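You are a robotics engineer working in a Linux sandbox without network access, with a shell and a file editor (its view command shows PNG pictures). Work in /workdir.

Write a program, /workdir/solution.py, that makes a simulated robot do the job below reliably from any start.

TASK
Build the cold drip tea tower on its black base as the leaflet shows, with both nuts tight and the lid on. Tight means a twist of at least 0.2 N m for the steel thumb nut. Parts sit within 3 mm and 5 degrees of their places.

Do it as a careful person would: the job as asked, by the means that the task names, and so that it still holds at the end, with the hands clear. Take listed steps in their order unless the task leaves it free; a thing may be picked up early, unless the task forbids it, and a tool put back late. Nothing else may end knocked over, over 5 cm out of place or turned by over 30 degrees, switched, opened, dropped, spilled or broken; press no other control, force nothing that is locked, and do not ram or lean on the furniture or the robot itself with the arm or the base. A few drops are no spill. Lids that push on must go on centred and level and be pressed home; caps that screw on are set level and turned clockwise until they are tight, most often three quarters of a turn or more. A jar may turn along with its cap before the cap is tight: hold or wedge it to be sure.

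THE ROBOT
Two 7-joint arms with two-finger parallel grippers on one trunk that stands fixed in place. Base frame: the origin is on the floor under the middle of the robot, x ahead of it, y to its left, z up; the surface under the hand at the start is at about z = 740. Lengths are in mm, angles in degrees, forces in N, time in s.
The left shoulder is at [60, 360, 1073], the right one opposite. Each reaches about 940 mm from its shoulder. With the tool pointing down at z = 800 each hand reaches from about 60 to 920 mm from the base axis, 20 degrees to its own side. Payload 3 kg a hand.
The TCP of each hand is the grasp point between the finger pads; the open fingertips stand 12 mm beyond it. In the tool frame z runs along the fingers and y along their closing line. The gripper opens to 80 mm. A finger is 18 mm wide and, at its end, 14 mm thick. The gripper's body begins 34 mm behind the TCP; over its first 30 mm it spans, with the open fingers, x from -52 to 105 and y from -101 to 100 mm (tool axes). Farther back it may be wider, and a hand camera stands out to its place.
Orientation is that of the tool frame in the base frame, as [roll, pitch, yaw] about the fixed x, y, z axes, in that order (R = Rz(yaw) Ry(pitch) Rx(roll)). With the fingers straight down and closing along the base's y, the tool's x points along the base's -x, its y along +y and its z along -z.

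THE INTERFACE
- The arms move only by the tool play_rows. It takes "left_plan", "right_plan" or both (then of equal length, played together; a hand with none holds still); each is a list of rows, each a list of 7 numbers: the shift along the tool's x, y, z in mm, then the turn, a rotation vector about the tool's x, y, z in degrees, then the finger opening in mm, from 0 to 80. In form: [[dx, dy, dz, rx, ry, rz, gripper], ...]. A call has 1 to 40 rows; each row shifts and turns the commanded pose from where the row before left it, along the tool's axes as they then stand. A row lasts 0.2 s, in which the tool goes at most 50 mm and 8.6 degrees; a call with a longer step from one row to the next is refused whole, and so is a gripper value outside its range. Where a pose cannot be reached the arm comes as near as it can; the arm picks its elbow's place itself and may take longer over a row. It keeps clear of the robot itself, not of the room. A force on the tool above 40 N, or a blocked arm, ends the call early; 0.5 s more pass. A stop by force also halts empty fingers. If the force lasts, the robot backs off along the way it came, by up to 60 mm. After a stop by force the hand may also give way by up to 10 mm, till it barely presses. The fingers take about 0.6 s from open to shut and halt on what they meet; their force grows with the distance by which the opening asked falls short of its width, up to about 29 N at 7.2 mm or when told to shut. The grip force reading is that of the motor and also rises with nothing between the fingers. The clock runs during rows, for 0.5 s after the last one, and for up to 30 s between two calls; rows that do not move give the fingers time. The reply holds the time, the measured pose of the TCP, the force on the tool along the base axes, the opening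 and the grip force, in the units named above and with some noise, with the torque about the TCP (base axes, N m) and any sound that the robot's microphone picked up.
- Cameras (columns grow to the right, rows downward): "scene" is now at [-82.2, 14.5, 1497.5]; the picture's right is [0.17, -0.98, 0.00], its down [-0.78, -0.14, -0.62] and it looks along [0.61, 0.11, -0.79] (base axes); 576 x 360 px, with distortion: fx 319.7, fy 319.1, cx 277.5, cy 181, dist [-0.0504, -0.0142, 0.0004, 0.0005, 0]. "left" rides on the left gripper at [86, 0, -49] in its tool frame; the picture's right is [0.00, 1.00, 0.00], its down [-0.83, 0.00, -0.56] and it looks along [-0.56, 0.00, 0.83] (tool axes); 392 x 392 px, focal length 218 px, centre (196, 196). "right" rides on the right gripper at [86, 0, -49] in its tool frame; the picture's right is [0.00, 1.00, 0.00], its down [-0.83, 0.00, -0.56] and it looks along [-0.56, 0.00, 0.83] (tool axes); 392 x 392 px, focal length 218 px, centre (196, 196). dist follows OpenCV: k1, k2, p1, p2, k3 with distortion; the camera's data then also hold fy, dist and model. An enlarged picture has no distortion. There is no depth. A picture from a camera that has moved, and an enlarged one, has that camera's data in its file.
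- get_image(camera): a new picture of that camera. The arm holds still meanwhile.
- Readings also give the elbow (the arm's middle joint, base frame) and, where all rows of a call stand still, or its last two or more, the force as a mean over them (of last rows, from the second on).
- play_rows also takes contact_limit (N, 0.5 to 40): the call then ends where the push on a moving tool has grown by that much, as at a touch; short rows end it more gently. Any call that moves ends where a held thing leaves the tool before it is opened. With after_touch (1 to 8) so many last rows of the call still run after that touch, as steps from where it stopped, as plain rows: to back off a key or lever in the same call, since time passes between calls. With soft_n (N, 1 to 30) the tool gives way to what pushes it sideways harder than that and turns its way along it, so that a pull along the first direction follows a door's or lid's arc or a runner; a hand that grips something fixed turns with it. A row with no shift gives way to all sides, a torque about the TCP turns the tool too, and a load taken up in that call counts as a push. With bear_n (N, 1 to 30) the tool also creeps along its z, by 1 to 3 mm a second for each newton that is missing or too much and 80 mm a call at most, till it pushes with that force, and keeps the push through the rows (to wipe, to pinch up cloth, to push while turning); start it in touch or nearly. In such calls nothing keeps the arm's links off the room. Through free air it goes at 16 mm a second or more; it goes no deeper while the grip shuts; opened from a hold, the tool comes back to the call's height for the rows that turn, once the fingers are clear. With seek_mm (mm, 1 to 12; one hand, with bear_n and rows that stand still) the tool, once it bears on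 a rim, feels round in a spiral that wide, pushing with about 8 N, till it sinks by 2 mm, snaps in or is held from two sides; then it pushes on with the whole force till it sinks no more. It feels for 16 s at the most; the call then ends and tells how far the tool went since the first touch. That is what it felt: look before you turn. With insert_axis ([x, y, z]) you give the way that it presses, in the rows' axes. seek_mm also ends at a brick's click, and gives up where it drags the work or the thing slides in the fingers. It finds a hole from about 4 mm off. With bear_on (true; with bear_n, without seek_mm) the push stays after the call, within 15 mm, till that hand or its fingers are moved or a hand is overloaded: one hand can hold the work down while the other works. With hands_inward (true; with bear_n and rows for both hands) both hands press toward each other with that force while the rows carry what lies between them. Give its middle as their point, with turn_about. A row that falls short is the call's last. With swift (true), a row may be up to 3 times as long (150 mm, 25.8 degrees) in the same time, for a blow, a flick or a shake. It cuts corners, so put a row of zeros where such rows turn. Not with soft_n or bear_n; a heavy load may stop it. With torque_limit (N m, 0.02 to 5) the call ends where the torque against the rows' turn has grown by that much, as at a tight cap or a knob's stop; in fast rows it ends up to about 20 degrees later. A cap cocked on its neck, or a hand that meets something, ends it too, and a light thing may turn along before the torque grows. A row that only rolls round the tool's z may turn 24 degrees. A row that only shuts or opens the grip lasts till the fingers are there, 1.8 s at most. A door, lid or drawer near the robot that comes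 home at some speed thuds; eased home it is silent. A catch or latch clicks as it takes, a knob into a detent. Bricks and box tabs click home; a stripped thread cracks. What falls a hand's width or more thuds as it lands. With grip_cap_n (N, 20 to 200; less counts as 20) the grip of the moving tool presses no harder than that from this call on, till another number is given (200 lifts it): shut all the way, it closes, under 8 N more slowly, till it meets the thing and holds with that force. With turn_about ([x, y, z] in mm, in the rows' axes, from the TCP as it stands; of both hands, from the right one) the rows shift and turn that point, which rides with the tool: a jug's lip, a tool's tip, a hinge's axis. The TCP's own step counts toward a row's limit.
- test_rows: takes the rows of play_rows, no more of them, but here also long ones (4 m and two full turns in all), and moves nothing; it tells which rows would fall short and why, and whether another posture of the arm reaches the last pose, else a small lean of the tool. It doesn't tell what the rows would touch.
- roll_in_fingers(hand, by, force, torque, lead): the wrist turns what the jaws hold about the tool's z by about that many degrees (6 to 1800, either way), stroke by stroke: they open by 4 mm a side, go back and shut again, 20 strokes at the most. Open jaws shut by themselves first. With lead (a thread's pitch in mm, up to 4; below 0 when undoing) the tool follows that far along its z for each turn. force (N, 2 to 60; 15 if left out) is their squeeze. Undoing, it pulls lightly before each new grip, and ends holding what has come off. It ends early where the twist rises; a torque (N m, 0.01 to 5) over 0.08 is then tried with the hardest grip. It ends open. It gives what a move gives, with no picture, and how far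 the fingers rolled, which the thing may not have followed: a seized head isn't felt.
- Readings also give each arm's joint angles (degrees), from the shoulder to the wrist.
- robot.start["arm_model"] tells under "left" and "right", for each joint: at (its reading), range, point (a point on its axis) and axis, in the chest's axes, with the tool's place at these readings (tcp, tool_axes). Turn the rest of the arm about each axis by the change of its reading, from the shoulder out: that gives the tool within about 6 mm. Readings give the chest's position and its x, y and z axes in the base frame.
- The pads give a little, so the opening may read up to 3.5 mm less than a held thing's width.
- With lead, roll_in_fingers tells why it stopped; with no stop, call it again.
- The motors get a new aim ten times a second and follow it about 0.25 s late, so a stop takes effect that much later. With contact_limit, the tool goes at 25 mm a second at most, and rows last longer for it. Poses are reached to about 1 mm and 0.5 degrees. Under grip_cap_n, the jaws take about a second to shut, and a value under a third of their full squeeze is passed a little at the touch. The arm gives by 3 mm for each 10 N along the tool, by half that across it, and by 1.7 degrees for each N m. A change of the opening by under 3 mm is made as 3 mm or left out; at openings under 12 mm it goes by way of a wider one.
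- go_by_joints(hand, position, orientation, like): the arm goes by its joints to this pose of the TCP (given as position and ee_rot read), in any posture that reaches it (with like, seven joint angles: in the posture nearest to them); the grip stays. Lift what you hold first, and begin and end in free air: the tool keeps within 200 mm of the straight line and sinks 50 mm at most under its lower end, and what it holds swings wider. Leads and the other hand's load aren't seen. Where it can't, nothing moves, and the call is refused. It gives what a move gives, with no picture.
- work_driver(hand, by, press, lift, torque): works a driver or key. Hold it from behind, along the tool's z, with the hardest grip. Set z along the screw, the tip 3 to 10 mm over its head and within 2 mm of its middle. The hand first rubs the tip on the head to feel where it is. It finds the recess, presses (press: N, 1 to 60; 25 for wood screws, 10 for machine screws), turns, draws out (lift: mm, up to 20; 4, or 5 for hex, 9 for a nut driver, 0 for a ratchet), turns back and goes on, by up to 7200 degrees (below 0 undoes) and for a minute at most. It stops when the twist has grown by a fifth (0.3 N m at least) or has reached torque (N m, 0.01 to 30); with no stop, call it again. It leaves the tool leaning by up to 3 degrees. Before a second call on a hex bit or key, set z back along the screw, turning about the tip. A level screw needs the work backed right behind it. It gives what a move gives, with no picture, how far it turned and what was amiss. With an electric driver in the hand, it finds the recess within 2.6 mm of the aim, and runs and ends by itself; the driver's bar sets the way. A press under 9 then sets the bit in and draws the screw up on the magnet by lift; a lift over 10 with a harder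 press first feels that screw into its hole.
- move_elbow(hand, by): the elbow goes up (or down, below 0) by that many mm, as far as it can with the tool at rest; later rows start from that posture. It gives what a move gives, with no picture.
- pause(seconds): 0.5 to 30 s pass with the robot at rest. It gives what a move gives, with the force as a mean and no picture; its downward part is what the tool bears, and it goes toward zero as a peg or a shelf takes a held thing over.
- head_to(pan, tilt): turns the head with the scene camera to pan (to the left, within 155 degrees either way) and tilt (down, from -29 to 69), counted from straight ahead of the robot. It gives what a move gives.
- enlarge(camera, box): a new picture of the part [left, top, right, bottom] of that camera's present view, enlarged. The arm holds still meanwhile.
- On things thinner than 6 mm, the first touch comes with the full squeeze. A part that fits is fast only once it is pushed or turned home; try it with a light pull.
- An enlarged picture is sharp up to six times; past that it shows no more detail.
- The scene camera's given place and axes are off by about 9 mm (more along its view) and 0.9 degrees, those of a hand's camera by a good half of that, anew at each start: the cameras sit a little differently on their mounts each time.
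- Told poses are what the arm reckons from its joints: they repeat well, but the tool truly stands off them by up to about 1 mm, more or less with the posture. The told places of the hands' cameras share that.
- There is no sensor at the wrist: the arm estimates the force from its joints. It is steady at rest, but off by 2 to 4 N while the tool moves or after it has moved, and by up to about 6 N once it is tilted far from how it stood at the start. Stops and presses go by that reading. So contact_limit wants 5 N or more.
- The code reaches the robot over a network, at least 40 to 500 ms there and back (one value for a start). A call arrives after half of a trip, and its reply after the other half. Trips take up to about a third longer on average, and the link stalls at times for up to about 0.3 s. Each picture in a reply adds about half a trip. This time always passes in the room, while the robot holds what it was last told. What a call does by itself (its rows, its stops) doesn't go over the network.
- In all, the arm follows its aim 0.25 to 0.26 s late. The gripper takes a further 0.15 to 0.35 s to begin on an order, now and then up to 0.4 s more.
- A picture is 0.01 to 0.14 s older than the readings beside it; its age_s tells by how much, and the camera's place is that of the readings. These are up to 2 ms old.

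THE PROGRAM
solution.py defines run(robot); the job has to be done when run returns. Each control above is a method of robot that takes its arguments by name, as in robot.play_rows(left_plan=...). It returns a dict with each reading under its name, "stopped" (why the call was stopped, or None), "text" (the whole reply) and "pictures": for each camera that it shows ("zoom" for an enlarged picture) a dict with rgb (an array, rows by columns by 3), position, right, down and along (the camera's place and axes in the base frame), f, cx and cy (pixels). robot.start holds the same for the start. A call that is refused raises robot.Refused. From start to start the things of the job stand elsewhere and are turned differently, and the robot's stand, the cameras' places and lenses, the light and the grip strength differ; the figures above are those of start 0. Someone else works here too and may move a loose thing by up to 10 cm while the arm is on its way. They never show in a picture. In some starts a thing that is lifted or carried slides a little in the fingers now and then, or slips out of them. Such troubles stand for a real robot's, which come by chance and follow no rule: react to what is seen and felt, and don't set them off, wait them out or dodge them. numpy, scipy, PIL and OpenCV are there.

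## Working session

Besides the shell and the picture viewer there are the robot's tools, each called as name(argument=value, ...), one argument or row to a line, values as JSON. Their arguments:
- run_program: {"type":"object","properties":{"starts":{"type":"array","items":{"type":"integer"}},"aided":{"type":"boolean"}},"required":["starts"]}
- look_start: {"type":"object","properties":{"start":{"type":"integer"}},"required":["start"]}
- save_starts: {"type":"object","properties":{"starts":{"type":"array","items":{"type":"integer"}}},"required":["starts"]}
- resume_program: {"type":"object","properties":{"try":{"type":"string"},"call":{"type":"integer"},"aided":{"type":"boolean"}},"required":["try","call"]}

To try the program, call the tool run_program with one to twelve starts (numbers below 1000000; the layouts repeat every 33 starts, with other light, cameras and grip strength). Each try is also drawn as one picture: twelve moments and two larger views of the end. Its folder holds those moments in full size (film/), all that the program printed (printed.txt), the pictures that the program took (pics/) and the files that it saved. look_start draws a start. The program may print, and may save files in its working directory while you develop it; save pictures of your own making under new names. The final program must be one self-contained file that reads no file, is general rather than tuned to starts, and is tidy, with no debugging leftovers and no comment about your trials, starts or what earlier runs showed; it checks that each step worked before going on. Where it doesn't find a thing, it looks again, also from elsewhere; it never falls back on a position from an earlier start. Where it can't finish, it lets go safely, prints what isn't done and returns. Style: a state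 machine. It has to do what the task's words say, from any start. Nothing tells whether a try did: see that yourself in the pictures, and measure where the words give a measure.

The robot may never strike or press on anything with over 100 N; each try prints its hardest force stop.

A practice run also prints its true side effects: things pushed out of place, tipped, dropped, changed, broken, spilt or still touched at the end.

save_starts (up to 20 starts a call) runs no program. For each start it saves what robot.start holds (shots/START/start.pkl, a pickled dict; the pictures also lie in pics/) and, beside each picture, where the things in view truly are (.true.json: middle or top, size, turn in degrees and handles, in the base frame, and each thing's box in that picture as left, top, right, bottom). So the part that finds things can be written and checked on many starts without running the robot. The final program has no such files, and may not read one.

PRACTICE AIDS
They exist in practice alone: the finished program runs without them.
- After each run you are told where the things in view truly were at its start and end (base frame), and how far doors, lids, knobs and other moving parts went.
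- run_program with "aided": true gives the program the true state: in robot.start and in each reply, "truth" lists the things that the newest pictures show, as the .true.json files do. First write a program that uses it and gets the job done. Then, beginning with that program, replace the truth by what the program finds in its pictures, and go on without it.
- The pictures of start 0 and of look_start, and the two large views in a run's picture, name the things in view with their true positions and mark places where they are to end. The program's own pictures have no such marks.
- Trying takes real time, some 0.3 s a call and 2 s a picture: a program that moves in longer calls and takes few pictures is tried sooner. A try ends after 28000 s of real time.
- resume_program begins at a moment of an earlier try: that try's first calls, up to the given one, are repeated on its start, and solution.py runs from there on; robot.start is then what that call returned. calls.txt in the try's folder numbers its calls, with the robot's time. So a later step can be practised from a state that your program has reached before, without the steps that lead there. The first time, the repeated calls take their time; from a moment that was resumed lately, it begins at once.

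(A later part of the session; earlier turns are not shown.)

```bash
cd /workdir; cut -c1-250 runs/009_start16/printed.txt | head -130; ls runs/009_start16
```

```text
[   0.0 c0] STATE park flask cpu 0 pics 0
[   1.4 c1]     rows4 l [564.9, 311.1, 1065.6] [180.0, 0.0, -180.0] F [-0.8, 2.3, -2.1] M [-0.34, -0.12, 0.02] w 80.1 j3 1.8  
[   2.3 c2]     rows2 r [573.6, -179.8, 1085.3] [180.0, 0.0, 179.9] F [0.1, -0.1, 0.0] M [0.01, 0.01, 0.0] w 80.1 j3 4.1  
[   6.9 c3]     rows20 l [329.8, 519.8, 1149.7] [180.0, -0.1, -180.0] F [0.3, 2.4, 1.2] M [-0.35, 0.01, 0.05] w 80.1 j3 -14.6  
[  12.5 c4]     rows25 r [330.2, -520.4, 1150.5] [179.9, 0.0, 179.9] F [0.6, 0.5, 1.6] M [-0.08, 0.2, 0.1] w 80.1 j3 -17.9  
[  12.5 c4] STATE find_base flask cpu 0 pics 0
[  13.6 c6] STATE calibrate flask cpu 1 pics 1
[  18.5 c7]     rows19 l [386.4, 157.9, 1130.4] [-180.0, 0.1, 148.2] F [-0.2, 1.4, 0.3] M [-0.28, -0.08, -0.08] w 80.1 j3 13.5  
[  18.5 c8]   sight_base q 0.71
[  18.5 c8]   calibrate 1 [508.09  90.1  740.  ] yaw 1.67 lean 0.00 miss 0.69 [-0.01  1.07 -1.56] [-0.06 -0.27 -0.18]
[  23.7 c9]     rows19 l [516.7, 170.1, 1049.7] [180.0, 0.0, 83.1] F [-0.4, 2.3, 0.7] M [-0.23, 0.03, 0.05] w 80.1 j3 1.3  
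[  23.7 c10]   calibrate 2 [507.8   85.79 740.  ] yaw 0.80 lean 0.00 miss 0.76 [-4.17  3.68  8.7 ] [ 0.23 -0.27 -0.06]
[  27.9 c11]     rows16 l [610.8, 128.3, 1090.6] [-179.7, 0.1, 23.3] F [-0.8, 2.6, -0.1] M [-0.36, -0.16, 0.02] w 80.1 j3 1.3  
[  27.9 c12]   calibrate 3 [507.93  85.35 740.  ] yaw 0.41 lean 0.00 miss 0.75 [-3.36  3.95  8.86] [ 0.24 -0.45  0.25]
[  34.6 c13]     rows29 l [428.7, 123.1, 1050.3] [-179.9, 0.0, 153.4] F [-0.3, 2.1, 1.3] M [-0.25, -0.17, 0.03] w 80.1 j3 12.1  
[  34.6 c14]   calibrate 4 [508.09  85.28 740.  ] yaw 0.34 lean 0.00 miss 0.76 [-2.69  3.83  8.65] [ 0.21 -0.53  0.3 ]
[  38.9 c15]     rows17 l [417.0, 13.3, 1089.9] [-180.0, 0.1, -141.6] F [0.5, 3.2, 0.6] M [-0.4, -0.04, -0.01] w 80.1 j3 27.1  
[  38.9 c16]   calibrate 5 [507.78  85.4  740.  ] yaw 0.35 lean 0.00 miss 0.78 [-2.94  3.85  8.47] [ 0.22 -0.5   0.24]
[  46.0 c17]     rows31 l [329.7, 520.1, 1150.3] [-179.8, 0.1, -179.7] F [0.9, 2.3, 1.4] M [-0.31, 0.05, 0.02] w 80.1 j3 -21.0  
[  52.2 c18]     rows28 r [407.9, -13.8, 1130.3] [-179.9, 0.0, -135.4] F [-0.5, 0.3, 1.0] M [-0.07, -0.03, 0.06] w 80.1 j3 15.8  
[  52.2 c19]   calibrate 1 [505.42  79.7  740.  ] yaw 0.11 lean 0.00 miss 0.53 [ 0.01 -1.29  1.94] [ 0.49 -0.16 -0.11]
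[  57.2 c20]     rows19 r [536.9, 4.2, 1050.2] [-179.9, -0.2, -70.0] F [0.1, 0.0, 2.4] M [-0.08, 0.13, 0.0] w 80.1 j3 12.2  
[  57.2 c21]   calibrate 2 [508.2   83.73 740.  ] yaw 0.32 lean 0.00 miss 0.55 [0.73 0.36 6.52] [ 0.19 -0.08 -0.09]
[  61.4 c22]     rows16 r [619.3, 65.8, 1090.5] [179.8, 0.0, -10.0] F [0.3, -0.6, -0.5] M [-0.03, -0.05, 0.31] w 80.1 j3 16.0  
[  61.4 c23]   calibrate 3 [508.22  83.98 740.  ] yaw 0.48 lean 0.00 miss 0.54 [0.14 0.41 6.8 ] [ 0.2   0.04 -0.21]
[  68.1 c24]     rows29 r [440.9, 30.0, 1050.3] [-179.9, 0.1, -139.9] F [0.2, -0.4, 1.7] M [-0.03, -0.02, 0.07] w 80.1 j3 11.2  
[  68.1 c25]   calibrate 4 [508.3   84.24 740.  ] yaw 0.76 lean 0.00 miss 0.55 [-1.19  0.56  6.88] [ 0.18  0.25 -0.48]
[  72.4 c26]     rows17 r [404.4, 134.0, 1090.2] [-179.8, -0.1, 154.9] F [-0.1, -0.7, 0.0] M [-0.23, 0.03, 0.14] w 80.1 j3 14.8  
[  72.4 c27]   calibrate 5 [508.42  84.23 740.  ] yaw 0.75 lean 0.00 miss 0.55 [-1.24  0.57  6.77] [ 0.19  0.25 -0.48]
[  72.4 c27] STATE survey flask cpu 5 pics 11
[  78.1 c28]     rows24 r [468.8, -220.0, 1230.3] [179.8, -14.9, -180.0] F [-0.2, 0.7, 1.1] M [-0.12, 0.25, 0.22] w 80.1 j3 -7.8  
[  83.2 c33]     rows21 r [328.3, -519.7, 1150.2] [-179.8, -0.2, -179.8] F [0.9, -0.9, 1.3] M [-0.11, 0.17, 0.09] w 80.1 j3 -27.2  
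[  88.0 c34]     rows21 l [470.2, 219.4, 1230.4] [179.8, -14.9, -179.7] F [-0.3, 2.8, 0.4] M [-0.35, 0.03, 0.04] w 80.1 j3 3.8  
[  88.0 c38]   find blue glass True [347.32 149.65 739.77] yaw 0.00 lean 0.00 | truth-est [ 0.68 -0.65  0.23] yaw 132.0 tilt 0
[  88.0 c38]   find green glass False  
[  88.0 c38]   find flask True [746.93  18.98 741.29] yaw 0.00 lean 0.00 | truth-est [ 2.07  0.02 -1.29] yaw -79.0 tilt 0
[  88.0 c38]   find pale shelf True [ 810.87 -152.88  741.56] yaw 16.58 lean 0.01 | truth-est [ 1.13 -1.12 -1.56] yaw -164.0 tilt 0
[  88.0 c38]   find dark shelf True [ 494.96 -131.81  740.3 ] yaw 86.20 lean 0.00 | truth-est [ 1.04 -0.19 -0.3 ] yaw -94.0 tilt 0
[  88.0 c38]   find lid True [234.    12.77 739.53] yaw -0.00 lean 0.00 | truth-est [ 1.   -0.77  0.47] yaw 151.0 tilt 0
[  88.0 c38]   find sieve True [449.11 186.78 740.53] yaw 0.00 lean 0.00 | truth-est [ 0.89 -0.78 -0.53] yaw 95.0 tilt 0
[  88.0 c38]   find first nut True [400.92 253.52 740.07] yaw -9.98 lean 0.00 | truth-est [ 1.08 -0.52 -0.07] yaw -69.0 tilt 0
[  88.0 c38]   find second nut True [ 615.95 -186.32  740.71] yaw -9.27 lean 0.00 | truth-est [ 1.05 -0.68 -0.71] yaw 18.0 tilt 0
[  88.0 c38]   leaflet [728.93 401.42 739.94] yaw -9.20 lean 0.00 
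[ 107.6 c39]     rows21 l [329.7, 519.8, 1150.6] [180.0, -0.1, 179.9] F [-0.1, 0.2, 1.7] M [-0.15, -0.08, 0.02] w 80.1 j3 -20.5  
[ 114.0 c40]     rows29 r [678.9, -149.5, 1120.3] [-179.9, -14.9, -179.9] F [1.6, 1.1, 1.4] M [-0.31, 0.35, 0.11] w 80.1 j3 -16.1  
[ 120.8 c45]     rows29 r [328.3, -520.2, 1150.8] [179.9, -0.1, 179.9] F [1.3, 0.1, 2.0] M [-0.26, 0.19, 0.09] w 80.1 j3 -27.6  
[ 127.2 c46]     rows29 l [679.5, 149.2, 1120.5] [179.9, -15.0, -179.7] F [0.1, 1.0, 1.1] M [-0.25, -0.21, 0.0] w 80.1 j3 -3.2  
[ 127.2 c50]   find green glass True [819.47 141.5  740.49] yaw -0.00 lean 0.00 | truth-est [ 0.53 -0.5  -0.49] yaw -180.0 tilt 0
[ 127.2 c50]   leaflet [728.93 401.42 739.94] yaw -9.20 lean 0.00 | truth-est [ -3.93 -18.41   0.56] yaw -9.0 tilt 0
[ 127.2 c50] STATE choose flask cpu 22 pics 27
[ 127.2 c50]   choose flask left direct w 56 tilt 0 gap 50 ease 33 [746.93  18.98 789.29]
[ 127.2 c50] STATE approach flask cpu 22 pics 27
[ 131.5 c51]     rows1 l [679.8, 149.4, 1120.7] [179.9, -15.1, -179.7] F [0.2, 1.0, 0.9] M [-0.15, -0.16, -0.18] w 75.9 j3 -3.2  
[ 135.9 c52]     rows19 l [747.5, 19.0, 880.0] [-179.8, 0.1, -159.9] F [-0.6, 1.6, 1.4] M [-0.27, -0.12, 0.04] w 75.9 j3 -6.5  
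[ 135.9 c53]   measure flask q 0.78 col 0.67 [748.47  19.36 740.07] yaw -0.00 lean 0.01 moved [ 1.53  0.38 -1.22] | truth-est [ 0.53 -0.35 -0.07] yaw -79.0 tilt 0
[ 135.9 c53] STATE grasp flask cpu 22 pics 28
[ 137.0 c54]     rows2 l [748.4, 19.2, 879.1] [-179.8, 0.1, -159.9] F [-1.2, 1.6, 1.3] M [-0.2, -0.23, 0.21] w 75.9 j3 -6.5  
[ 139.7 c55]     rows11 l [748.2, 19.5, 823.8] [-179.8, 0.1, -159.9] F [-0.8, 2.1, 1.9] M [-0.14, -0.23, 0.09] w 75.9 j3 -6.1  
[ 143.3 c56]     rows15 l [748.3, 19.3, 788.2] [-179.8, 0.1, -159.9] F [-0.1, 1.4, 1.4] M [-0.28, 0.0, 0.1] w 75.9 j3 -5.8  
[ 143.3 c57]   measure flask q 0.75 col 0.89 [748.14  19.25 740.44] yaw -0.00 lean 0.01 moved [-0.33 -0.11  0.37] | truth-est [ 0.87 -0.24 -0.44] yaw -79.0 tilt 0
[ 144.6 c58]     rows1 l [748.2, 19.4, 787.9] [-179.8, 0.1, -159.9] F [-0.4, 1.4, 1.4] M [-0.26, -0.01, 0.13] w 54.9 j3 -5.8  
[ 146.6 c59]     rows7 l [748.8, 19.4, 877.6] [-179.8, 0.1, -159.9] F [-0.4, 0.7, -1.2] M [-0.12, -0.05, 0.05] w 54.9 j3 -6.2  
[ 146.6 c59] STATE carry flask cpu 23 pics 29
[ 151.3 c60]     rows20 l [508.8, 83.4, 1036.9] [180.0, -0.1, 140.8] F [0.6, 2.5, -1.4] M [-0.2, 0.06, -0.03] w 54.9 j3 1.8  
[ 151.3 c61]   held flask q 0.62 foot [-0.11  0.59 47.35] moved [-0.31  0.54 -0.12] turn [ 0.04 -0.28  0.  ] | truth-est [-0.   -0.69 -0.75] yaw -139.0 tilt 0
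[ 151.3 c61]   measure base q 0.83 col 0.87 [507.64  85.19 739.94] yaw 0.46 lean 0.00 moved [-0.78  0.96 -0.06] | truth-est [ 0.36 -0.2   0.06] yaw 1.0 tilt 0
[ 151.3 c61] STATE insert flask cpu 23 pics 30
[ 152.8 c62]     rows3 l [507.8, 84.5, 1024.1] [180.0, 0.0, 140.8] F [-0.9, 2.4, 1.1] M [-0.31, -0.01, 0.1] w 54.9 j3 1.8  
[ 161.3 c63]     rows40 l [506.8, 84.5, 863.3] [180.0, -0.1, 140.8] F [0.5, 1.3, 0.0] M [-0.14, 0.07, 0.09] w 54.9 j3 -0.6  
[ 163.9 c64]     rows10 l [507.1, 84.3, 823.4] [180.0, -0.1, 140.8] F [-0.6, 1.0, 2.8] M [-0.23, -0.14, 0.11] w 54.9 j3 -0.3  
[ 163.9 c65]   held flask q 0.70 foot [-0.31  0.65 47.07] moved [-0.2   0.06 -0.28] turn [-0.05 -0.37  0.  ] | truth-est [ 0.64 -0.48 -0.51] yaw -139.0 tilt 0
[ 163.9 c65]   adjust base [507.61  85.78 740.24] yaw 0.57 lean 0.00 moved [-0.03  0.59  0.3 ]
[ 165.0 c66]     rows2 l [507.3, 85.0, 823.3] [-179.6, -0.5, 140.8] F [-0.7, 0.1, 2.3] M [-0.07, -0.14, -0.01] w 54.9 j3 -0.1  
[ 166.0 c67]     rows2 l [507.3, 85.0, 823.4] [-179.6, -0.4, 140.8] F [-0.7, 0.2, 2.3] M [-0.06, -0.1, 0.0] w 54.9 j3 -0.1  
[ 166.9 c68]     rows2 l [507.4, 85.2, 822.9] [-179.9, -0.7, 140.4] F [-0.8, 0.0, 2.5] M [-0.01, -0.25, 0.08] w 54.9 j3 -0.3  
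[ 170.9 c69]     rows19 l [507.2, 85.4, 812.4] [-179.9, -0.6, 140.4] F [-0.6, 1.4, 3.4] M [-0.33, -0.19, 0.0] w 54.9 j3 -0.2 stopped in row 17 (left hand): the force on the tool changed by as much as was asked; the commanded pose now lies on the row'
[ 170.9 c69]   sink True foot 25.1 entry 31.5 seat 24.0 off [-0.19  0.17] F [-0.6, 1.4, 3.4]
[ 170.9 c69] STATE release flask cpu 23 pics 31
[ 172.1 c70]     rows1 l [507.2, 85.4, 812.5] [-179.9, -0.6, 140.4] F [-0.5, 1.1, 3.3] M [-0.29, -0.17, -0.01] w 61.9 j3 -0.2  
[ 176.7 c71]     rows20 l [506.5, 85.8, 998.3] [-179.9, -0.6, 140.4] F [-0.6, 1.9, -1.7] M [-0.08, -0.09, 0.12] w 61.9 j3 0.6  
[ 176.7 c71] STATE check flask cpu 23 pics 31
[ 176.7 c72]   measure flask q 0.74 col 0.00 [507.01  86.16 764.27] yaw -59.43 lean 0.01 moved [-0.6   0.37  0.02] | truth-est [-0.01 -1.16 -0.27] yaw -139.0 tilt 0
The flask is in place.
[ 176.7 c72] STATE choose dark shelf cpu 23 pics 32
[ 176.7 c72]   choose dark shelf left direct w 12 tilt 0 gap 49 ease 55 [ 472.14 -130.29  754.8 ]
[ 176.7 c72] STATE approach dark shelf cpu 23 pics 32
[ 178.2 c73]     rows1 l [506.5, 85.7, 999.4] [-179.9, -0.6, 140.4] F [-0.7, 2.3, -1.3] M [-0.19, -0.22, 0.06] w 25.8 j3 0.6  
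[ 182.6 c74]     rows19 l [472.1, -130.0, 844.5] [180.0, -0.1, 86.2] F [-0.8, 2.8, 1.5] M [-0.34, -0.13, -0.08] w 25.8 j3 9.1  
[ 182.6 c75]   measure dark shelf q 0.98 col 0.94 [ 495.66 -130.89  740.62] yaw 85.82 lean 0.01 moved [0.7  0.92 0.31] | truth-est [ 0.34 -1.11 -0.62] yaw -94.0 tilt 0
[ 182.6 c75] STATE grasp dark shelf cpu 23 pics 33
[ 183.8 c76]     rows2 l [473.1, -129.0, 844.3] [-180.0, -0.1, 85.7] F [-1.4, 2.5, 1.4] M [-0.37, -0.42, 0.05] w 25.8 j3 9.2  
[ 186.5 c77]     rows11 l [472.8, -129.1, 789.8] [-180.0, -0.1, 85.7] F [-0.8, 1.8, 2.7] M [-0.37, -0.08, 0.02] w 25.8 j3 8.4  
[ 189.6 c78]     rows14 l [473.4, -129.3, 766.0] [-180.0, -0.1, 85.7] F [-0.3, 2.4, 2.1] M [-0.31, -0.19, 0.0] w 25.8 j3 8.0 stopped in row 13 (left hand): the force on the tool changed by as much as was asked; the commanded pose now lies on the row'
dark shelf, grasp: the fingers met something beside the part
[ 189.6 c78] STATE recover dark shelf cpu 23 pics 33
[ 189.6 c78] STATE finish dark shelf cpu 23 pics 33
[ 190.8 c79]     rows1 l [473.4, -129.3, 766.1] [-180.0, -0.1, 85.7] F [-0.1, 1.9, 1.1] M [-0.3, -0.27, -0.01] w 33.9 j3 8.0  
[ 195.7 c80]     rows22 l [472.5, -129.1, 1104.3] [-180.0, -0.1, 85.7] F [-0.6, 1.2, -0.3] M [-0.28, -0.2, -0.05] w 33.9 j3 13.9  
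[ 204.3 c81]     rows40 l [327.9, 519.8, 1149.5] [179.9, 0.1, -180.0] F [0.3, 2.9, 0.9] M [-0.26, 0.04, 0.04] w 33.9 j3 -16.6  
[ 205.1 c82]     rows1 r [328.6, -520.2, 1150.7] [179.9, -0.2, 179.9] F [0.9, 0.1, -0.1] M [-0.14, 0.36, 0.04] w 80.1 j3 -27.5  
[ 206.0 c83]     rows2 r [328.6, -520.2, 1150.7] [179.9, -0.2, 179.9] F [0.9, 0.1, 0.0] M [-0.14, 0.35, 0.04] w 80.1 j3 -27.5  
Not done: dark shelf, green glass, sieve, pale shelf, first nut, second nut, blue glass, lid
[ 206.0 c83] END cpu 23 pics 33
calls.txt
d002_survey.pkl
d003_survey.pkl
d004_measure.pkl
d005_measure.pkl
d006_held.pkl
d007_measure.pkl
d008_held.pkl
d010_measure.pkl
d011_measure.pkl
film
film.png
o001_sight.jpg
o004_measure_flask.jpg
o005_measure_flask.jpg
o006_held_flask.jpg
o007_measure_base.jpg
o008_held_flask.jpg
o009_adjust_base.jpg
o010_measure_flask.jpg
o011_measure_dark_shelf.jpg
pics
printed.txt
s0050_choose.pkl
s0059_carry.pkl
s0061_insert.pkl
s0069_release.pkl
s0072_choose.pkl
s0078_recover.pkl
solution.py
```

View /workdir/runs/009_start16/film.png

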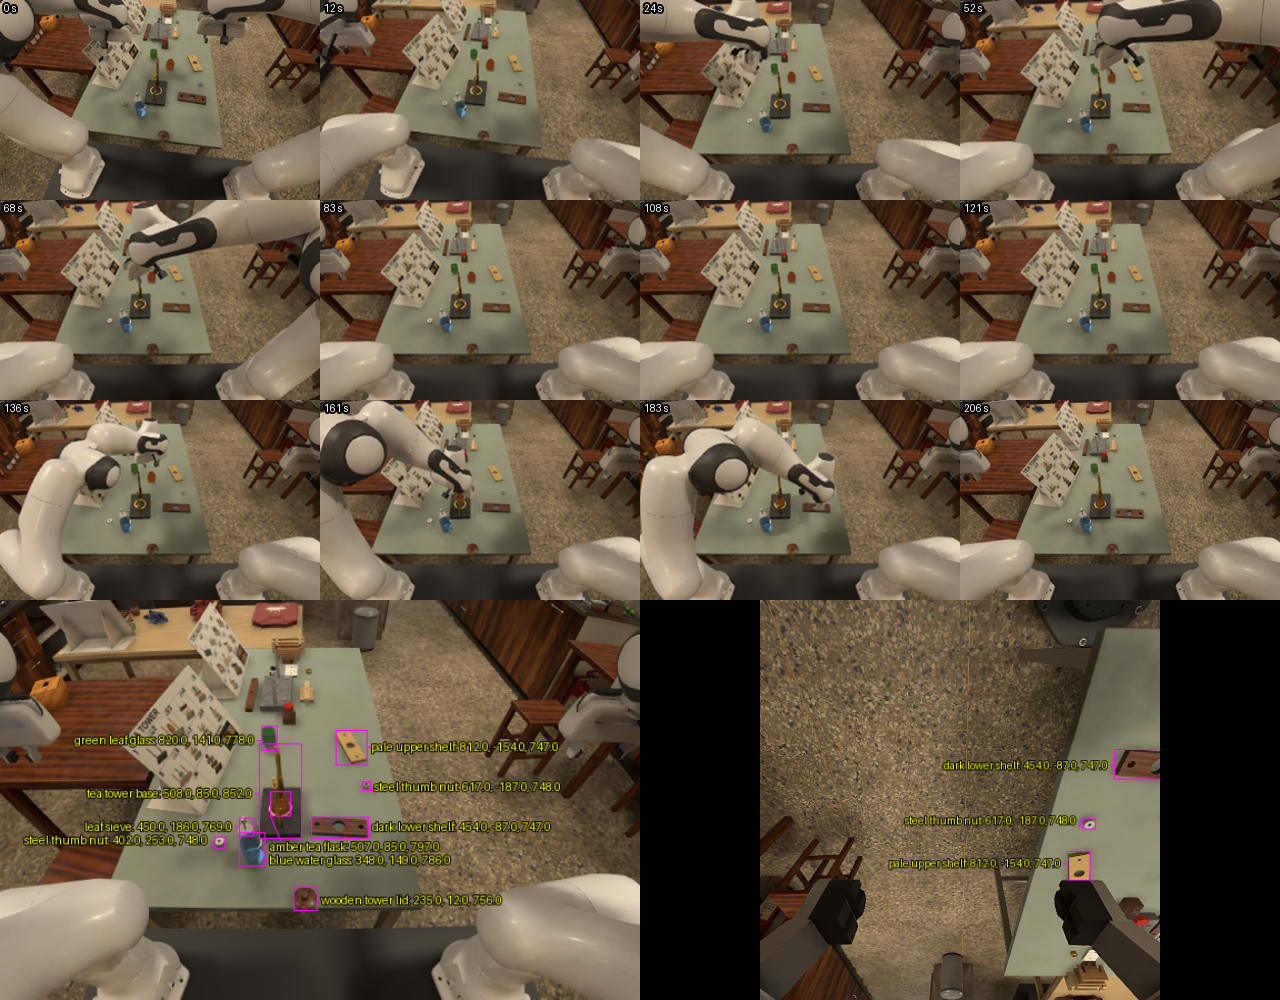

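```bash
cd /workdir && ls && wc -l src/*.py dev/*.py build.py && cat build.py
```

```text
build.py
dev
pics
runs
shots
solution.py
src
start0
truth_all.txt
v
## Measured geometry (mm, z from part foot; table z=740 in all starts)
base: plate 180x120x24; ring ro34 ri29 top z=32(31.5); posts at +-64: r9 to z104, r7 to z196, r4 to 224 (thread 210-222, tip flat r3)
dark shelf 164x58x14 centre hole r19, post holes r8; pale: centre r16, post holes r4.75; nut 12-gon R13 z4..16, collar r8, hole r4.25
blue: spigot r15 z0..~22, body r29/26 to 92; green: spigot r18 z0..~23, body r26/23 to 76; flask r28 to z46, cone to r18 at 60, neck to 66 (inner 15)
sieve disc r22 z0..4, stem r3, knob r7 z40..58 (top flat r5); lid plug r25 z0..7, disc r29.5 z7..11, knob r9 to 32 (flat r7)
Hand cam mount error up to 10mm/1deg -> self-calibrate on base (dev/ba.py prototype; residual ~0.2mm). Picture's told pose differs from tool reading*nominal mount by a
 per-hand const base-frame offset (~1mm, 0.15deg); tool reading is the truer one. enlarge: cx continuous coords (pixel centre +0.5). get_image/enlarge return no readings.
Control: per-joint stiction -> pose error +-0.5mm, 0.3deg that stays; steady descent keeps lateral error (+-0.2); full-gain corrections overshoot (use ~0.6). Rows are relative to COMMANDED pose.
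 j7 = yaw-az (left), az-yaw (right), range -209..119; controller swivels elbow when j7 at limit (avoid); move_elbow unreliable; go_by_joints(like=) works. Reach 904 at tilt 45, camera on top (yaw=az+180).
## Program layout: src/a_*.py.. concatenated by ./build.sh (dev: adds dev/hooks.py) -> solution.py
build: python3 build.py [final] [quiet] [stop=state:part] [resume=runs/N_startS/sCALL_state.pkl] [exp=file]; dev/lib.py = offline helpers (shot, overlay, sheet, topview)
   110 src/a_geometry.py
   271 src/b_shapes.py
   394 src/c_vision.py
   251 src/d_arm.py
   261 src/e_scene.py
   331 src/f_task.py
   111 dev/ba.py
    38 dev/ba2.py
    28 dev/ba3.py
    41 dev/col.py
    42 dev/e1.py
    17 dev/e2.py
    23 dev/e3.py
    43 dev/e4.py
    62 dev/h.py
   132 dev/hooks.py
    45 dev/lib.py
    12 dev/mont.py
    19 dev/rect.py
    10 dev/t1.py
    15 dev/t2.py
    20 dev/t3.py
    35 dev/t4.py
    25 dev/t5.py
    20 dev/t6.py
    29 dev/t7.py
    13 build.py
  2398 total
"""python3 build.py [final] [quiet] [stop=state:part] [resume=runs/NNN_startS/sXXXX_state.pkl] [exp=file]"""
import sys,glob,pickle,re
opt=dict((a.split('=',1)+[1])[:2] for a in sys.argv[1:])
src='\n\n'.join(open(f).read().strip('\n')+'\n' for f in sorted(glob.glob('/workdir/src/*.py')))
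if 'final' not in opt:
    res=None
    if 'resume' in opt:
        d=pickle.load(open(opt['resume'],'rb')); n=int(re.search(r'start(\d+)',opt['resume']).group(1))
        s=pickle.load(open(f'/workdir/shots/{n%33}/start.pkl','rb')); s.pop('pictures'); d['start']=s; res=pickle.dumps(d)
    src+=f"\nVERBOSE={'quiet' not in opt}\nSTOP_AT={tuple(opt['stop'].replace('+',' ').split(':')) if 'stop' in opt else None}\nRESUME={res!r}\n"
    src+=open('/workdir/dev/hooks.py').read()
    if 'exp' in opt: src+=open(opt['exp']).read()
open('/workdir/solution.py','w').write(src); compile(src,'solution.py','exec'); print(len(src.split('\n')),'lines')
```

```bash
cd /workdir && cat src/a_geometry.py src/b_shapes.py
```

```text
"""Builds the cold drip tea tower in the order of its leaflet.

The job is a state machine (class Builder).  Parts are found by colour, measured by fitting
their outlines to the hand cameras' pictures, and moved along paths that are checked against a
model of both the arm and the things on the table.  Lengths are in mm, angles in degrees.
"""
import enum
import functools
import itertools
from collections import Counter, namedtuple

import cv2
import numpy as np
from scipy.spatial.transform import Rotation

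TABLE = 740.0
UP = np.array([0.0, 0.0, 1.0])


class Trouble(Exception):
    """A step did not work as it should."""


# ---------------------------------------------------------------------------------------------
# Poses: 4 x 4 matrices
# ---------------------------------------------------------------------------------------------

def rotation(vector):
    return Rotation.from_rotvec(vector, degrees=True).as_matrix()


def rotation_vector(matrix):
    return Rotation.from_matrix(matrix).as_rotvec(degrees=True)


def pose_of(position, axes):
    pose = np.zeros(np.shape(position)[:-1] + (4, 4))
    pose[..., :3, :3], pose[..., :3, 3], pose[..., 3, 3] = axes, position, 1
    return pose


def frame(position=(0, 0, 0), yaw=0.0, pitch=0.0, roll=0.0):
    return pose_of(position, Rotation.from_euler("xyz", [roll, pitch, yaw], degrees=True).as_matrix())


def inverse(pose):
    return pose_of(-pose[:3, :3].T @ pose[:3, 3], pose[:3, :3].T)


def apply(pose, points):
    return np.asarray(points) @ pose[:3, :3].T + pose[:3, 3]


def shifted(pose, offset):
    return pose_of(pose[..., :3, 3] + offset, pose[..., :3, :3])


def motion(six):
    """The pose made of a shift (the first three numbers) and a rotation vector."""
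    return pose_of(six[:3], rotation(six[3:]))


def length(vectors):
    return np.linalg.norm(vectors, axis=-1)


def unit(vectors):
    return vectors / np.maximum(length(vectors), 1e-9)[..., None]


def bearing(vector):
    return float(np.degrees(np.arctan2(vector[1], vector[0])))


def wrapped(angle, period=360.0):
    return (angle + period / 2) % period - period / 2


def lean(pose):
    """The angle between a pose's z axis and the vertical."""
    return float(np.degrees(np.arccos(np.clip(pose[2, 2], -1, 1))))


def apart(first, second):
    """The distance and the angle between two poses."""
    between = inverse(first) @ second
    return float(length(between[:3, 3])), float(length(rotation_vector(between[:3, :3])))


def upright(pose):
    return frame(pose[:3, 3], bearing(pose[:3, 0]))


def span(reach, step):
    count = int(reach / step)
    return np.arange(-count, count + 1) * step


def grid(*axes):
    return np.stack(np.meshgrid(*axes, indexing="ij"), -1).reshape(-1, len(axes)).astype(float)


POINTING_DOWN = frame(pitch=180)


def tool_pose(position, yaw, tilt=0.0):
    """Fingers down, with the camera looking towards yaw; tilt leans the fingers that way."""
    return frame(position, yaw, -tilt) @ POINTING_DOWN


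# ---------------------------------------------------------------------------------------------
# Shapes: what the things look like and how much room they take
# ---------------------------------------------------------------------------------------------

def circle(x, radius, z, spacing):
    """Points and tangents of a level circle around (x, 0, z)."""
    count = max(12, int(2 * np.pi * radius / spacing))
    angle = (np.arange(count) + 0.5) * 2 * np.pi / count
    radial = np.stack([np.cos(angle), np.sin(angle), 0 * angle], 1)
    return radial * radius + [x, 0, z], np.cross(UP, radial)


def segment(start, end, spacing):
    start, end = np.array(start, float), np.array(end, float)
    count = max(2, int(length(end - start) / spacing))
    share = (np.arange(count)[:, None] + 0.5) / count
    return start + share * (end - start), np.tile(unit(end - start), (count, 1))


def disc(outer, z, inner=0.0, x=0.0):
    points = grid(span(outer, 1.5), span(outer, 1.5), [z])
    radius = length(points[:, :2])
    return points[(radius >= inner) & (radius <= outer)] + [x, 0, 0]


def oblong(half_x, half_y, z, rim=None, hole=0.0):
    points = grid(span(half_x, 2.0), span(half_y, 2.0), [z])
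    keep = length(points[:, :2]) >= hole
    if rim:
        keep &= (abs(points[:, 0]) > half_x - rim) | (abs(points[:, 1]) > half_y - rim)
    return points[keep]


class Shape:
    """Upright cylinders and boxes, the edges that they show, and patches of colour."""

    def __init__(self, symmetry=None, spacing=2.0):
        self.symmetry = symmetry    # the turn about z that leaves it alike; None if it is round
        self.spacing = spacing
        self.edges, self.walls, self.cylinders, self.boxes, self.patches = [], [], [], [], []

    def rim(self, radius, z, x=0.0):
        self.edges.append(circle(x, radius, z, self.spacing))
        return self

    def polygon(self, corners):
        for start, end in zip(corners, np.roll(corners, 1, axis=0)):
            self.edges.append(segment(start, end, self.spacing))
        return self

    def turned(self, profile, x=0.0):
        """Adds a body of revolution, given as (radius, z) from the foot up."""
        for radius, z in profile:
            self.rim(radius, z, x)
        for (r0, z0), (r1, z1) in zip(profile, profile[1:]):
            if z1 > z0:
                self.walls.append((x, r0, z0, r1, z1))
                steps = int(abs(r1 - r0) / 2.5) + 1
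                radii, levels = np.linspace(r0, r1, steps + 1), np.linspace(z0, z1, steps + 1)
                self.cylinders += [(x, min(radii[i:i + 2]), levels[i], levels[i + 1]) for i in range(steps)]
        return self

    def cylinder(self, radius, low, high):
        self.cylinders.append((0.0, radius, low, high))
        return self

    def box(self, low, high, edges=False):
        self.boxes.append((np.minimum(low, high).astype(float), np.maximum(low, high).astype(float)))
        if edges:
            for z in (low[2], high[2]):
                self.polygon([(low[0], low[1], z), (high[0], low[1], z), (high[0], high[1], z),
                              (low[0], high[1], z)])
        return self

    def patch(self, colour, points, weight):
        """Says that these points have a colour or, with a weight below 0, that they lack it."""
        self.patches.append((colour, points, weight))
        return self

    def hides(self, eye, points, margin=-0.1):
        """Which of the points lie behind the shape as seen from the eye."""
        ray = eye - points
        ray[abs(ray) < 1e-6] = 1e-6
        hidden = np.zeros(len(points), bool)
        for low, high in self.boxes:
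            a, b = (low - margin - points) / ray, (high + margin - points) / ray
            hidden |= np.maximum(np.minimum(a, b).max(1), 0) < np.minimum(np.maximum(a, b).min(1), 1)
        for x, radius, low, high in self.cylinders:
            a, b = (low - margin - points[:, 2]) / ray[:, 2], (high + margin - points[:, 2]) / ray[:, 2]
            first, last = np.maximum(np.minimum(a, b), 0), np.minimum(np.maximum(a, b), 1)
            offset = points[:, :2] - [x, 0]
            nearest = np.clip(-(offset * ray[:, :2]).sum(1) / (ray[:, :2] ** 2).sum(1), first, last)
            hidden |= (first < last) & (length(offset + nearest[:, None] * ray[:, :2]) < radius + margin)
        return hidden

    def outline(self, eye):
        """Points and tangents of the edges and flanks that the eye sees."""
        curves = list(self.edges)
        for x, r0, z0, r1, z1 in self.walls:
            offset = eye[:2] - [x, 0]
            cosine = (r0 + (r1 - r0) * (eye[2] - z0) / (z1 - z0)) / max(length(offset), 1e-6)
            if abs(cosine) < 1 and z1 - z0 > 3:
                for angle in np.radians(bearing(offset)) + np.array([1, -1]) * np.arccos(cosine):
                    c, s = np.cos(angle), np.sin(angle)
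                    curves.append(segment((x + r0 * c, r0 * s, z0), (x + r1 * c, r1 * s, z1), self.spacing))
        points, tangents = (np.vstack(part) for part in zip(*curves))
        seen = ~self.hides(eye, points)
        return points[seen], tangents[seen]

    def distance(self, points):
        """How far the points are from the shape; below 0 inside it."""
        best = np.full(points.shape[:-1], np.inf)
        for low, high in self.boxes:
            gap = np.maximum(low - points, points - high)
            best = np.minimum(best, length(np.maximum(gap, 0)) + np.minimum(gap.max(-1), 0))
        for x, radius, low, high in self.cylinders:
            side = np.hypot(points[..., 0] - x, points[..., 1]) - radius
            end = np.maximum(low - points[..., 2], points[..., 2] - high)
            best = np.minimum(best, np.hypot(np.maximum(side, 0), np.maximum(end, 0))
                              + np.minimum(np.maximum(side, end), 0))
        return best

    def hulls(self):
        """The corner points of each solid."""
        return ([grid(*zip(low, high)) for low, high in self.boxes]
                + [np.vstack([circle(x, radius, z, 12.0)[0] for z in (low, high)])
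                   for x, radius, low, high in self.cylinders])

    def corners(self):
        return np.vstack(self.hulls)

    def cloud(self):
        """Small spheres (x, y, z, radius) that stand for the shape as an obstacle."""
        spheres = []
        for low, high in self.boxes:
            axes = [np.linspace(a, b, int((b - a) / 22) + 2) for a, b in zip(low, high)]
            spheres.append(grid(axes[0], axes[1], [high[2]], [0]))
        for x, radius, low, high in self.cylinders:
            if radius < 10:
                spheres.append(grid([x], [0], np.arange(high - radius / 2, low - radius, -radius), [radius]))
            else:
                for z in np.arange(high, low, -20):
                    rim = circle(x, radius, z, 10.0)[0]
                    spheres.append(np.column_stack([rim, np.zeros(len(rim))]))
        return np.vstack(spheres)


POST_X = 64.0
PLATE_TOP, RING_TOP, LOWER_SHOULDER, UPPER_SHOULDER, POST_TOP = 24.0, 31.5, 104.0, 196.0, 224.0
SHELF_THICKNESS = 14.0
GREEN_SPIGOT, GREEN_FLOOR, GREEN_HEIGHT = 22.0, 26.0, 76.0
BLUE_SPIGOT, BLUE_HEIGHT = 22.0, 92.0
LID_PLUG = 7.0


def base_shape(plate_edges):
    shape = Shape(180, 2.5).box((-90, -60, 0), (90, 60, PLATE_TOP), plate_edges)
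    shape.rim(34, RING_TOP).rim(29, RING_TOP)
    for x in (-POST_X, POST_X):
        shape.turned([(9, PLATE_TOP), (9, LOWER_SHOULDER), (7, LOWER_SHOULDER), (7, UPPER_SHOULDER),
                      (4, UPPER_SHOULDER), (4, POST_TOP - 1.5), (3, POST_TOP)], x)
    around = oblong(112, 82, 12, rim=10)
    return (shape.patch("black", oblong(84, 54, PLATE_TOP, hole=38), 0.6)
            .patch("brass", disc(33, RING_TOP, 30), 0.4).patch("black", around, -0.5))


def shelf_shape(colour, middle_hole, post_hole):
    top = SHELF_THICKNESS
    shape = Shape(180, 2.5).box((-82, -29, 0), (82, 29, top), edges=True).rim(middle_hole, top)
    shape.rim(post_hole, top, -POST_X).rim(post_hole, top, POST_X)
    return (shape.patch(colour, oblong(79, 26, top, hole=middle_hole + 3), 1.0)
            .patch(colour, disc(middle_hole - 6, top), -0.25)
            .patch(colour, oblong(98, 45, top, rim=8), -0.7))


def glass_shape(colour, radius, spigot_radius, spigot, height):
    shape = Shape().turned([(spigot_radius, 0), (spigot_radius, spigot), (radius, spigot), (radius, height)])
    return (shape.rim(radius - 3, height).patch(colour, disc(radius - 1, spigot), 0.5)
            .patch(colour, disc(radius - 1, height), 0.5)
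            .patch(colour, disc(radius + 26, 50, radius + 16), -0.4))


def flask_shape():
    shape = Shape().turned([(28, 0), (28, 46), (18, 60), (18, 66)]).rim(15, 66)
    return (shape.patch("amber", disc(26, 2), 0.4).patch("amber", disc(26, 44), 0.4)
            .patch("amber", disc(17, 66), 0.2).patch("amber", disc(54, 30, 44), -0.5))


def sieve_shape():
    shape = Shape(spacing=1.5).turned([(22, 0), (22, 4), (3, 4), (3, 40), (7, 40), (7, 56), (5, 58)])
    return (shape.patch("steel", disc(21, 4), 0.8).patch("steel", disc(5, 58), 0.2)
            .patch("table", disc(36, 4, 27), 0.5))


def nut_shape():
    shape = Shape(30, 1.0).turned([(8, 0), (8, 4)]).cylinder(12.5, 4, 16).rim(4.25, 16)
    angle = np.radians(np.arange(0, 360, 30))
    for z in (4, 16):
        shape.polygon(np.stack([13 * np.cos(angle), 13 * np.sin(angle), 0 * angle + z], 1))
    return (shape.patch("steel", disc(12, 16, 6), 0.7).patch("hole", disc(3, 16), 0.4)
            .patch("table", disc(28, 10, 20), 0.4))


def lid_shape():
    shape = Shape(spacing=1.5).turned([(25, 0), (25, LID_PLUG), (29.5, LID_PLUG), (29.5, 11)])
    shape.turned([(9, 14), (9, 29), (7, 32)]).cylinder(15, 11, 13)
    return (shape.patch("walnut", disc(27, 11), 1.0).patch("walnut", disc(46, 11, 36), -1.0)
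            .patch("table", disc(46, 11, 36), 0.3))


def leaflet_shape():
    """A board that leans back from its front edge, and the stand behind it."""
    def across(z, xs):
        return grid(xs, -96 + z * 134 / 265 + span(6, 3.0), [z])

    shape = Shape(360, 12.0).polygon([(-210, -96, 0), (210, -96, 0), (210, 38, 265), (-210, 38, 265)])
    for z in np.arange(1, 13) * 265 / 12:
        front = -96 + z * 134 / 265
        shape.box((-210, front - 3, z - 20), (210, front + (60 if z < 200 else 3), z))
    for z in (20, 95, 170, 245):
        shape.patch("paper", across(z, span(204, 3.0)), 0.25)
        shape.patch("paper", across(z, np.r_[-240:-222:3, 222:240:3]), -0.1)
    return (shape.patch("table", across(0, span(204, 3.0)) - [0, 20, 0], 0.3)
            .patch("paper", across(295, span(204, 3.0)), -0.3))


ROUGH_BASE = base_shape(plate_edges=True)
SHAPES = {
    "base": base_shape(plate_edges=False),
    "leaflet": leaflet_shape(),
    "flask": flask_shape(),
    "dark shelf": shelf_shape("walnut", 19, 8),
    "green glass": glass_shape("green", 26, 18, GREEN_SPIGOT, GREEN_HEIGHT),
    "sieve": sieve_shape(),
    "pale shelf": shelf_shape("pale", 16, 4.75),
    "first nut": nut_shape(),
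    "second nut": nut_shape(),
    "blue glass": glass_shape("blue", 29, 15, BLUE_SPIGOT, BLUE_HEIGHT),
    "lid": lid_shape(),
}

HOUSING = Shape().box((-20, -103, -112), (20, 103, -34))
PALM = (Shape().box((-20, -103, -112), (20, 103, -34)).cylinder(32, -112, -90).cylinder(45, -170, -112)
        .box((-52, -17, -110), (-28, 17, -46))      # the box opposite the camera
        .box((73, -14, -88), (110, 14, -50))        # the camera
        .box((25, -6, -100), (80, 6, -74))          # its bracket
        .box((-28, -92, -160), (28, 92, -112)))     # the handle on the wrist, on either side


@functools.lru_cache(maxsize=None)
def finger_shape(opening):
    shape = Shape()
    for side in (-1, 1):
        for half_x, inner, outer, back, front in ((9, 0, 14.5, -6, 12), (10, 6, 21, -15, -6),
                                                  (10.5, 11, 27, -34, -15)):
            shape.box((-half_x, side * (opening / 2 + inner), back), (half_x, side * (opening / 2 + outer), front))
    return shape


Body = namedtuple("Body", "shape pose")


def cloud_of(bodies):
    clouds = [np.column_stack([apply(body.pose, body.shape.cloud[:, :3]), body.shape.cloud[:, 3]])
              for body in bodies]
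    return np.vstack(clouds + [np.zeros((0, 4))])
```

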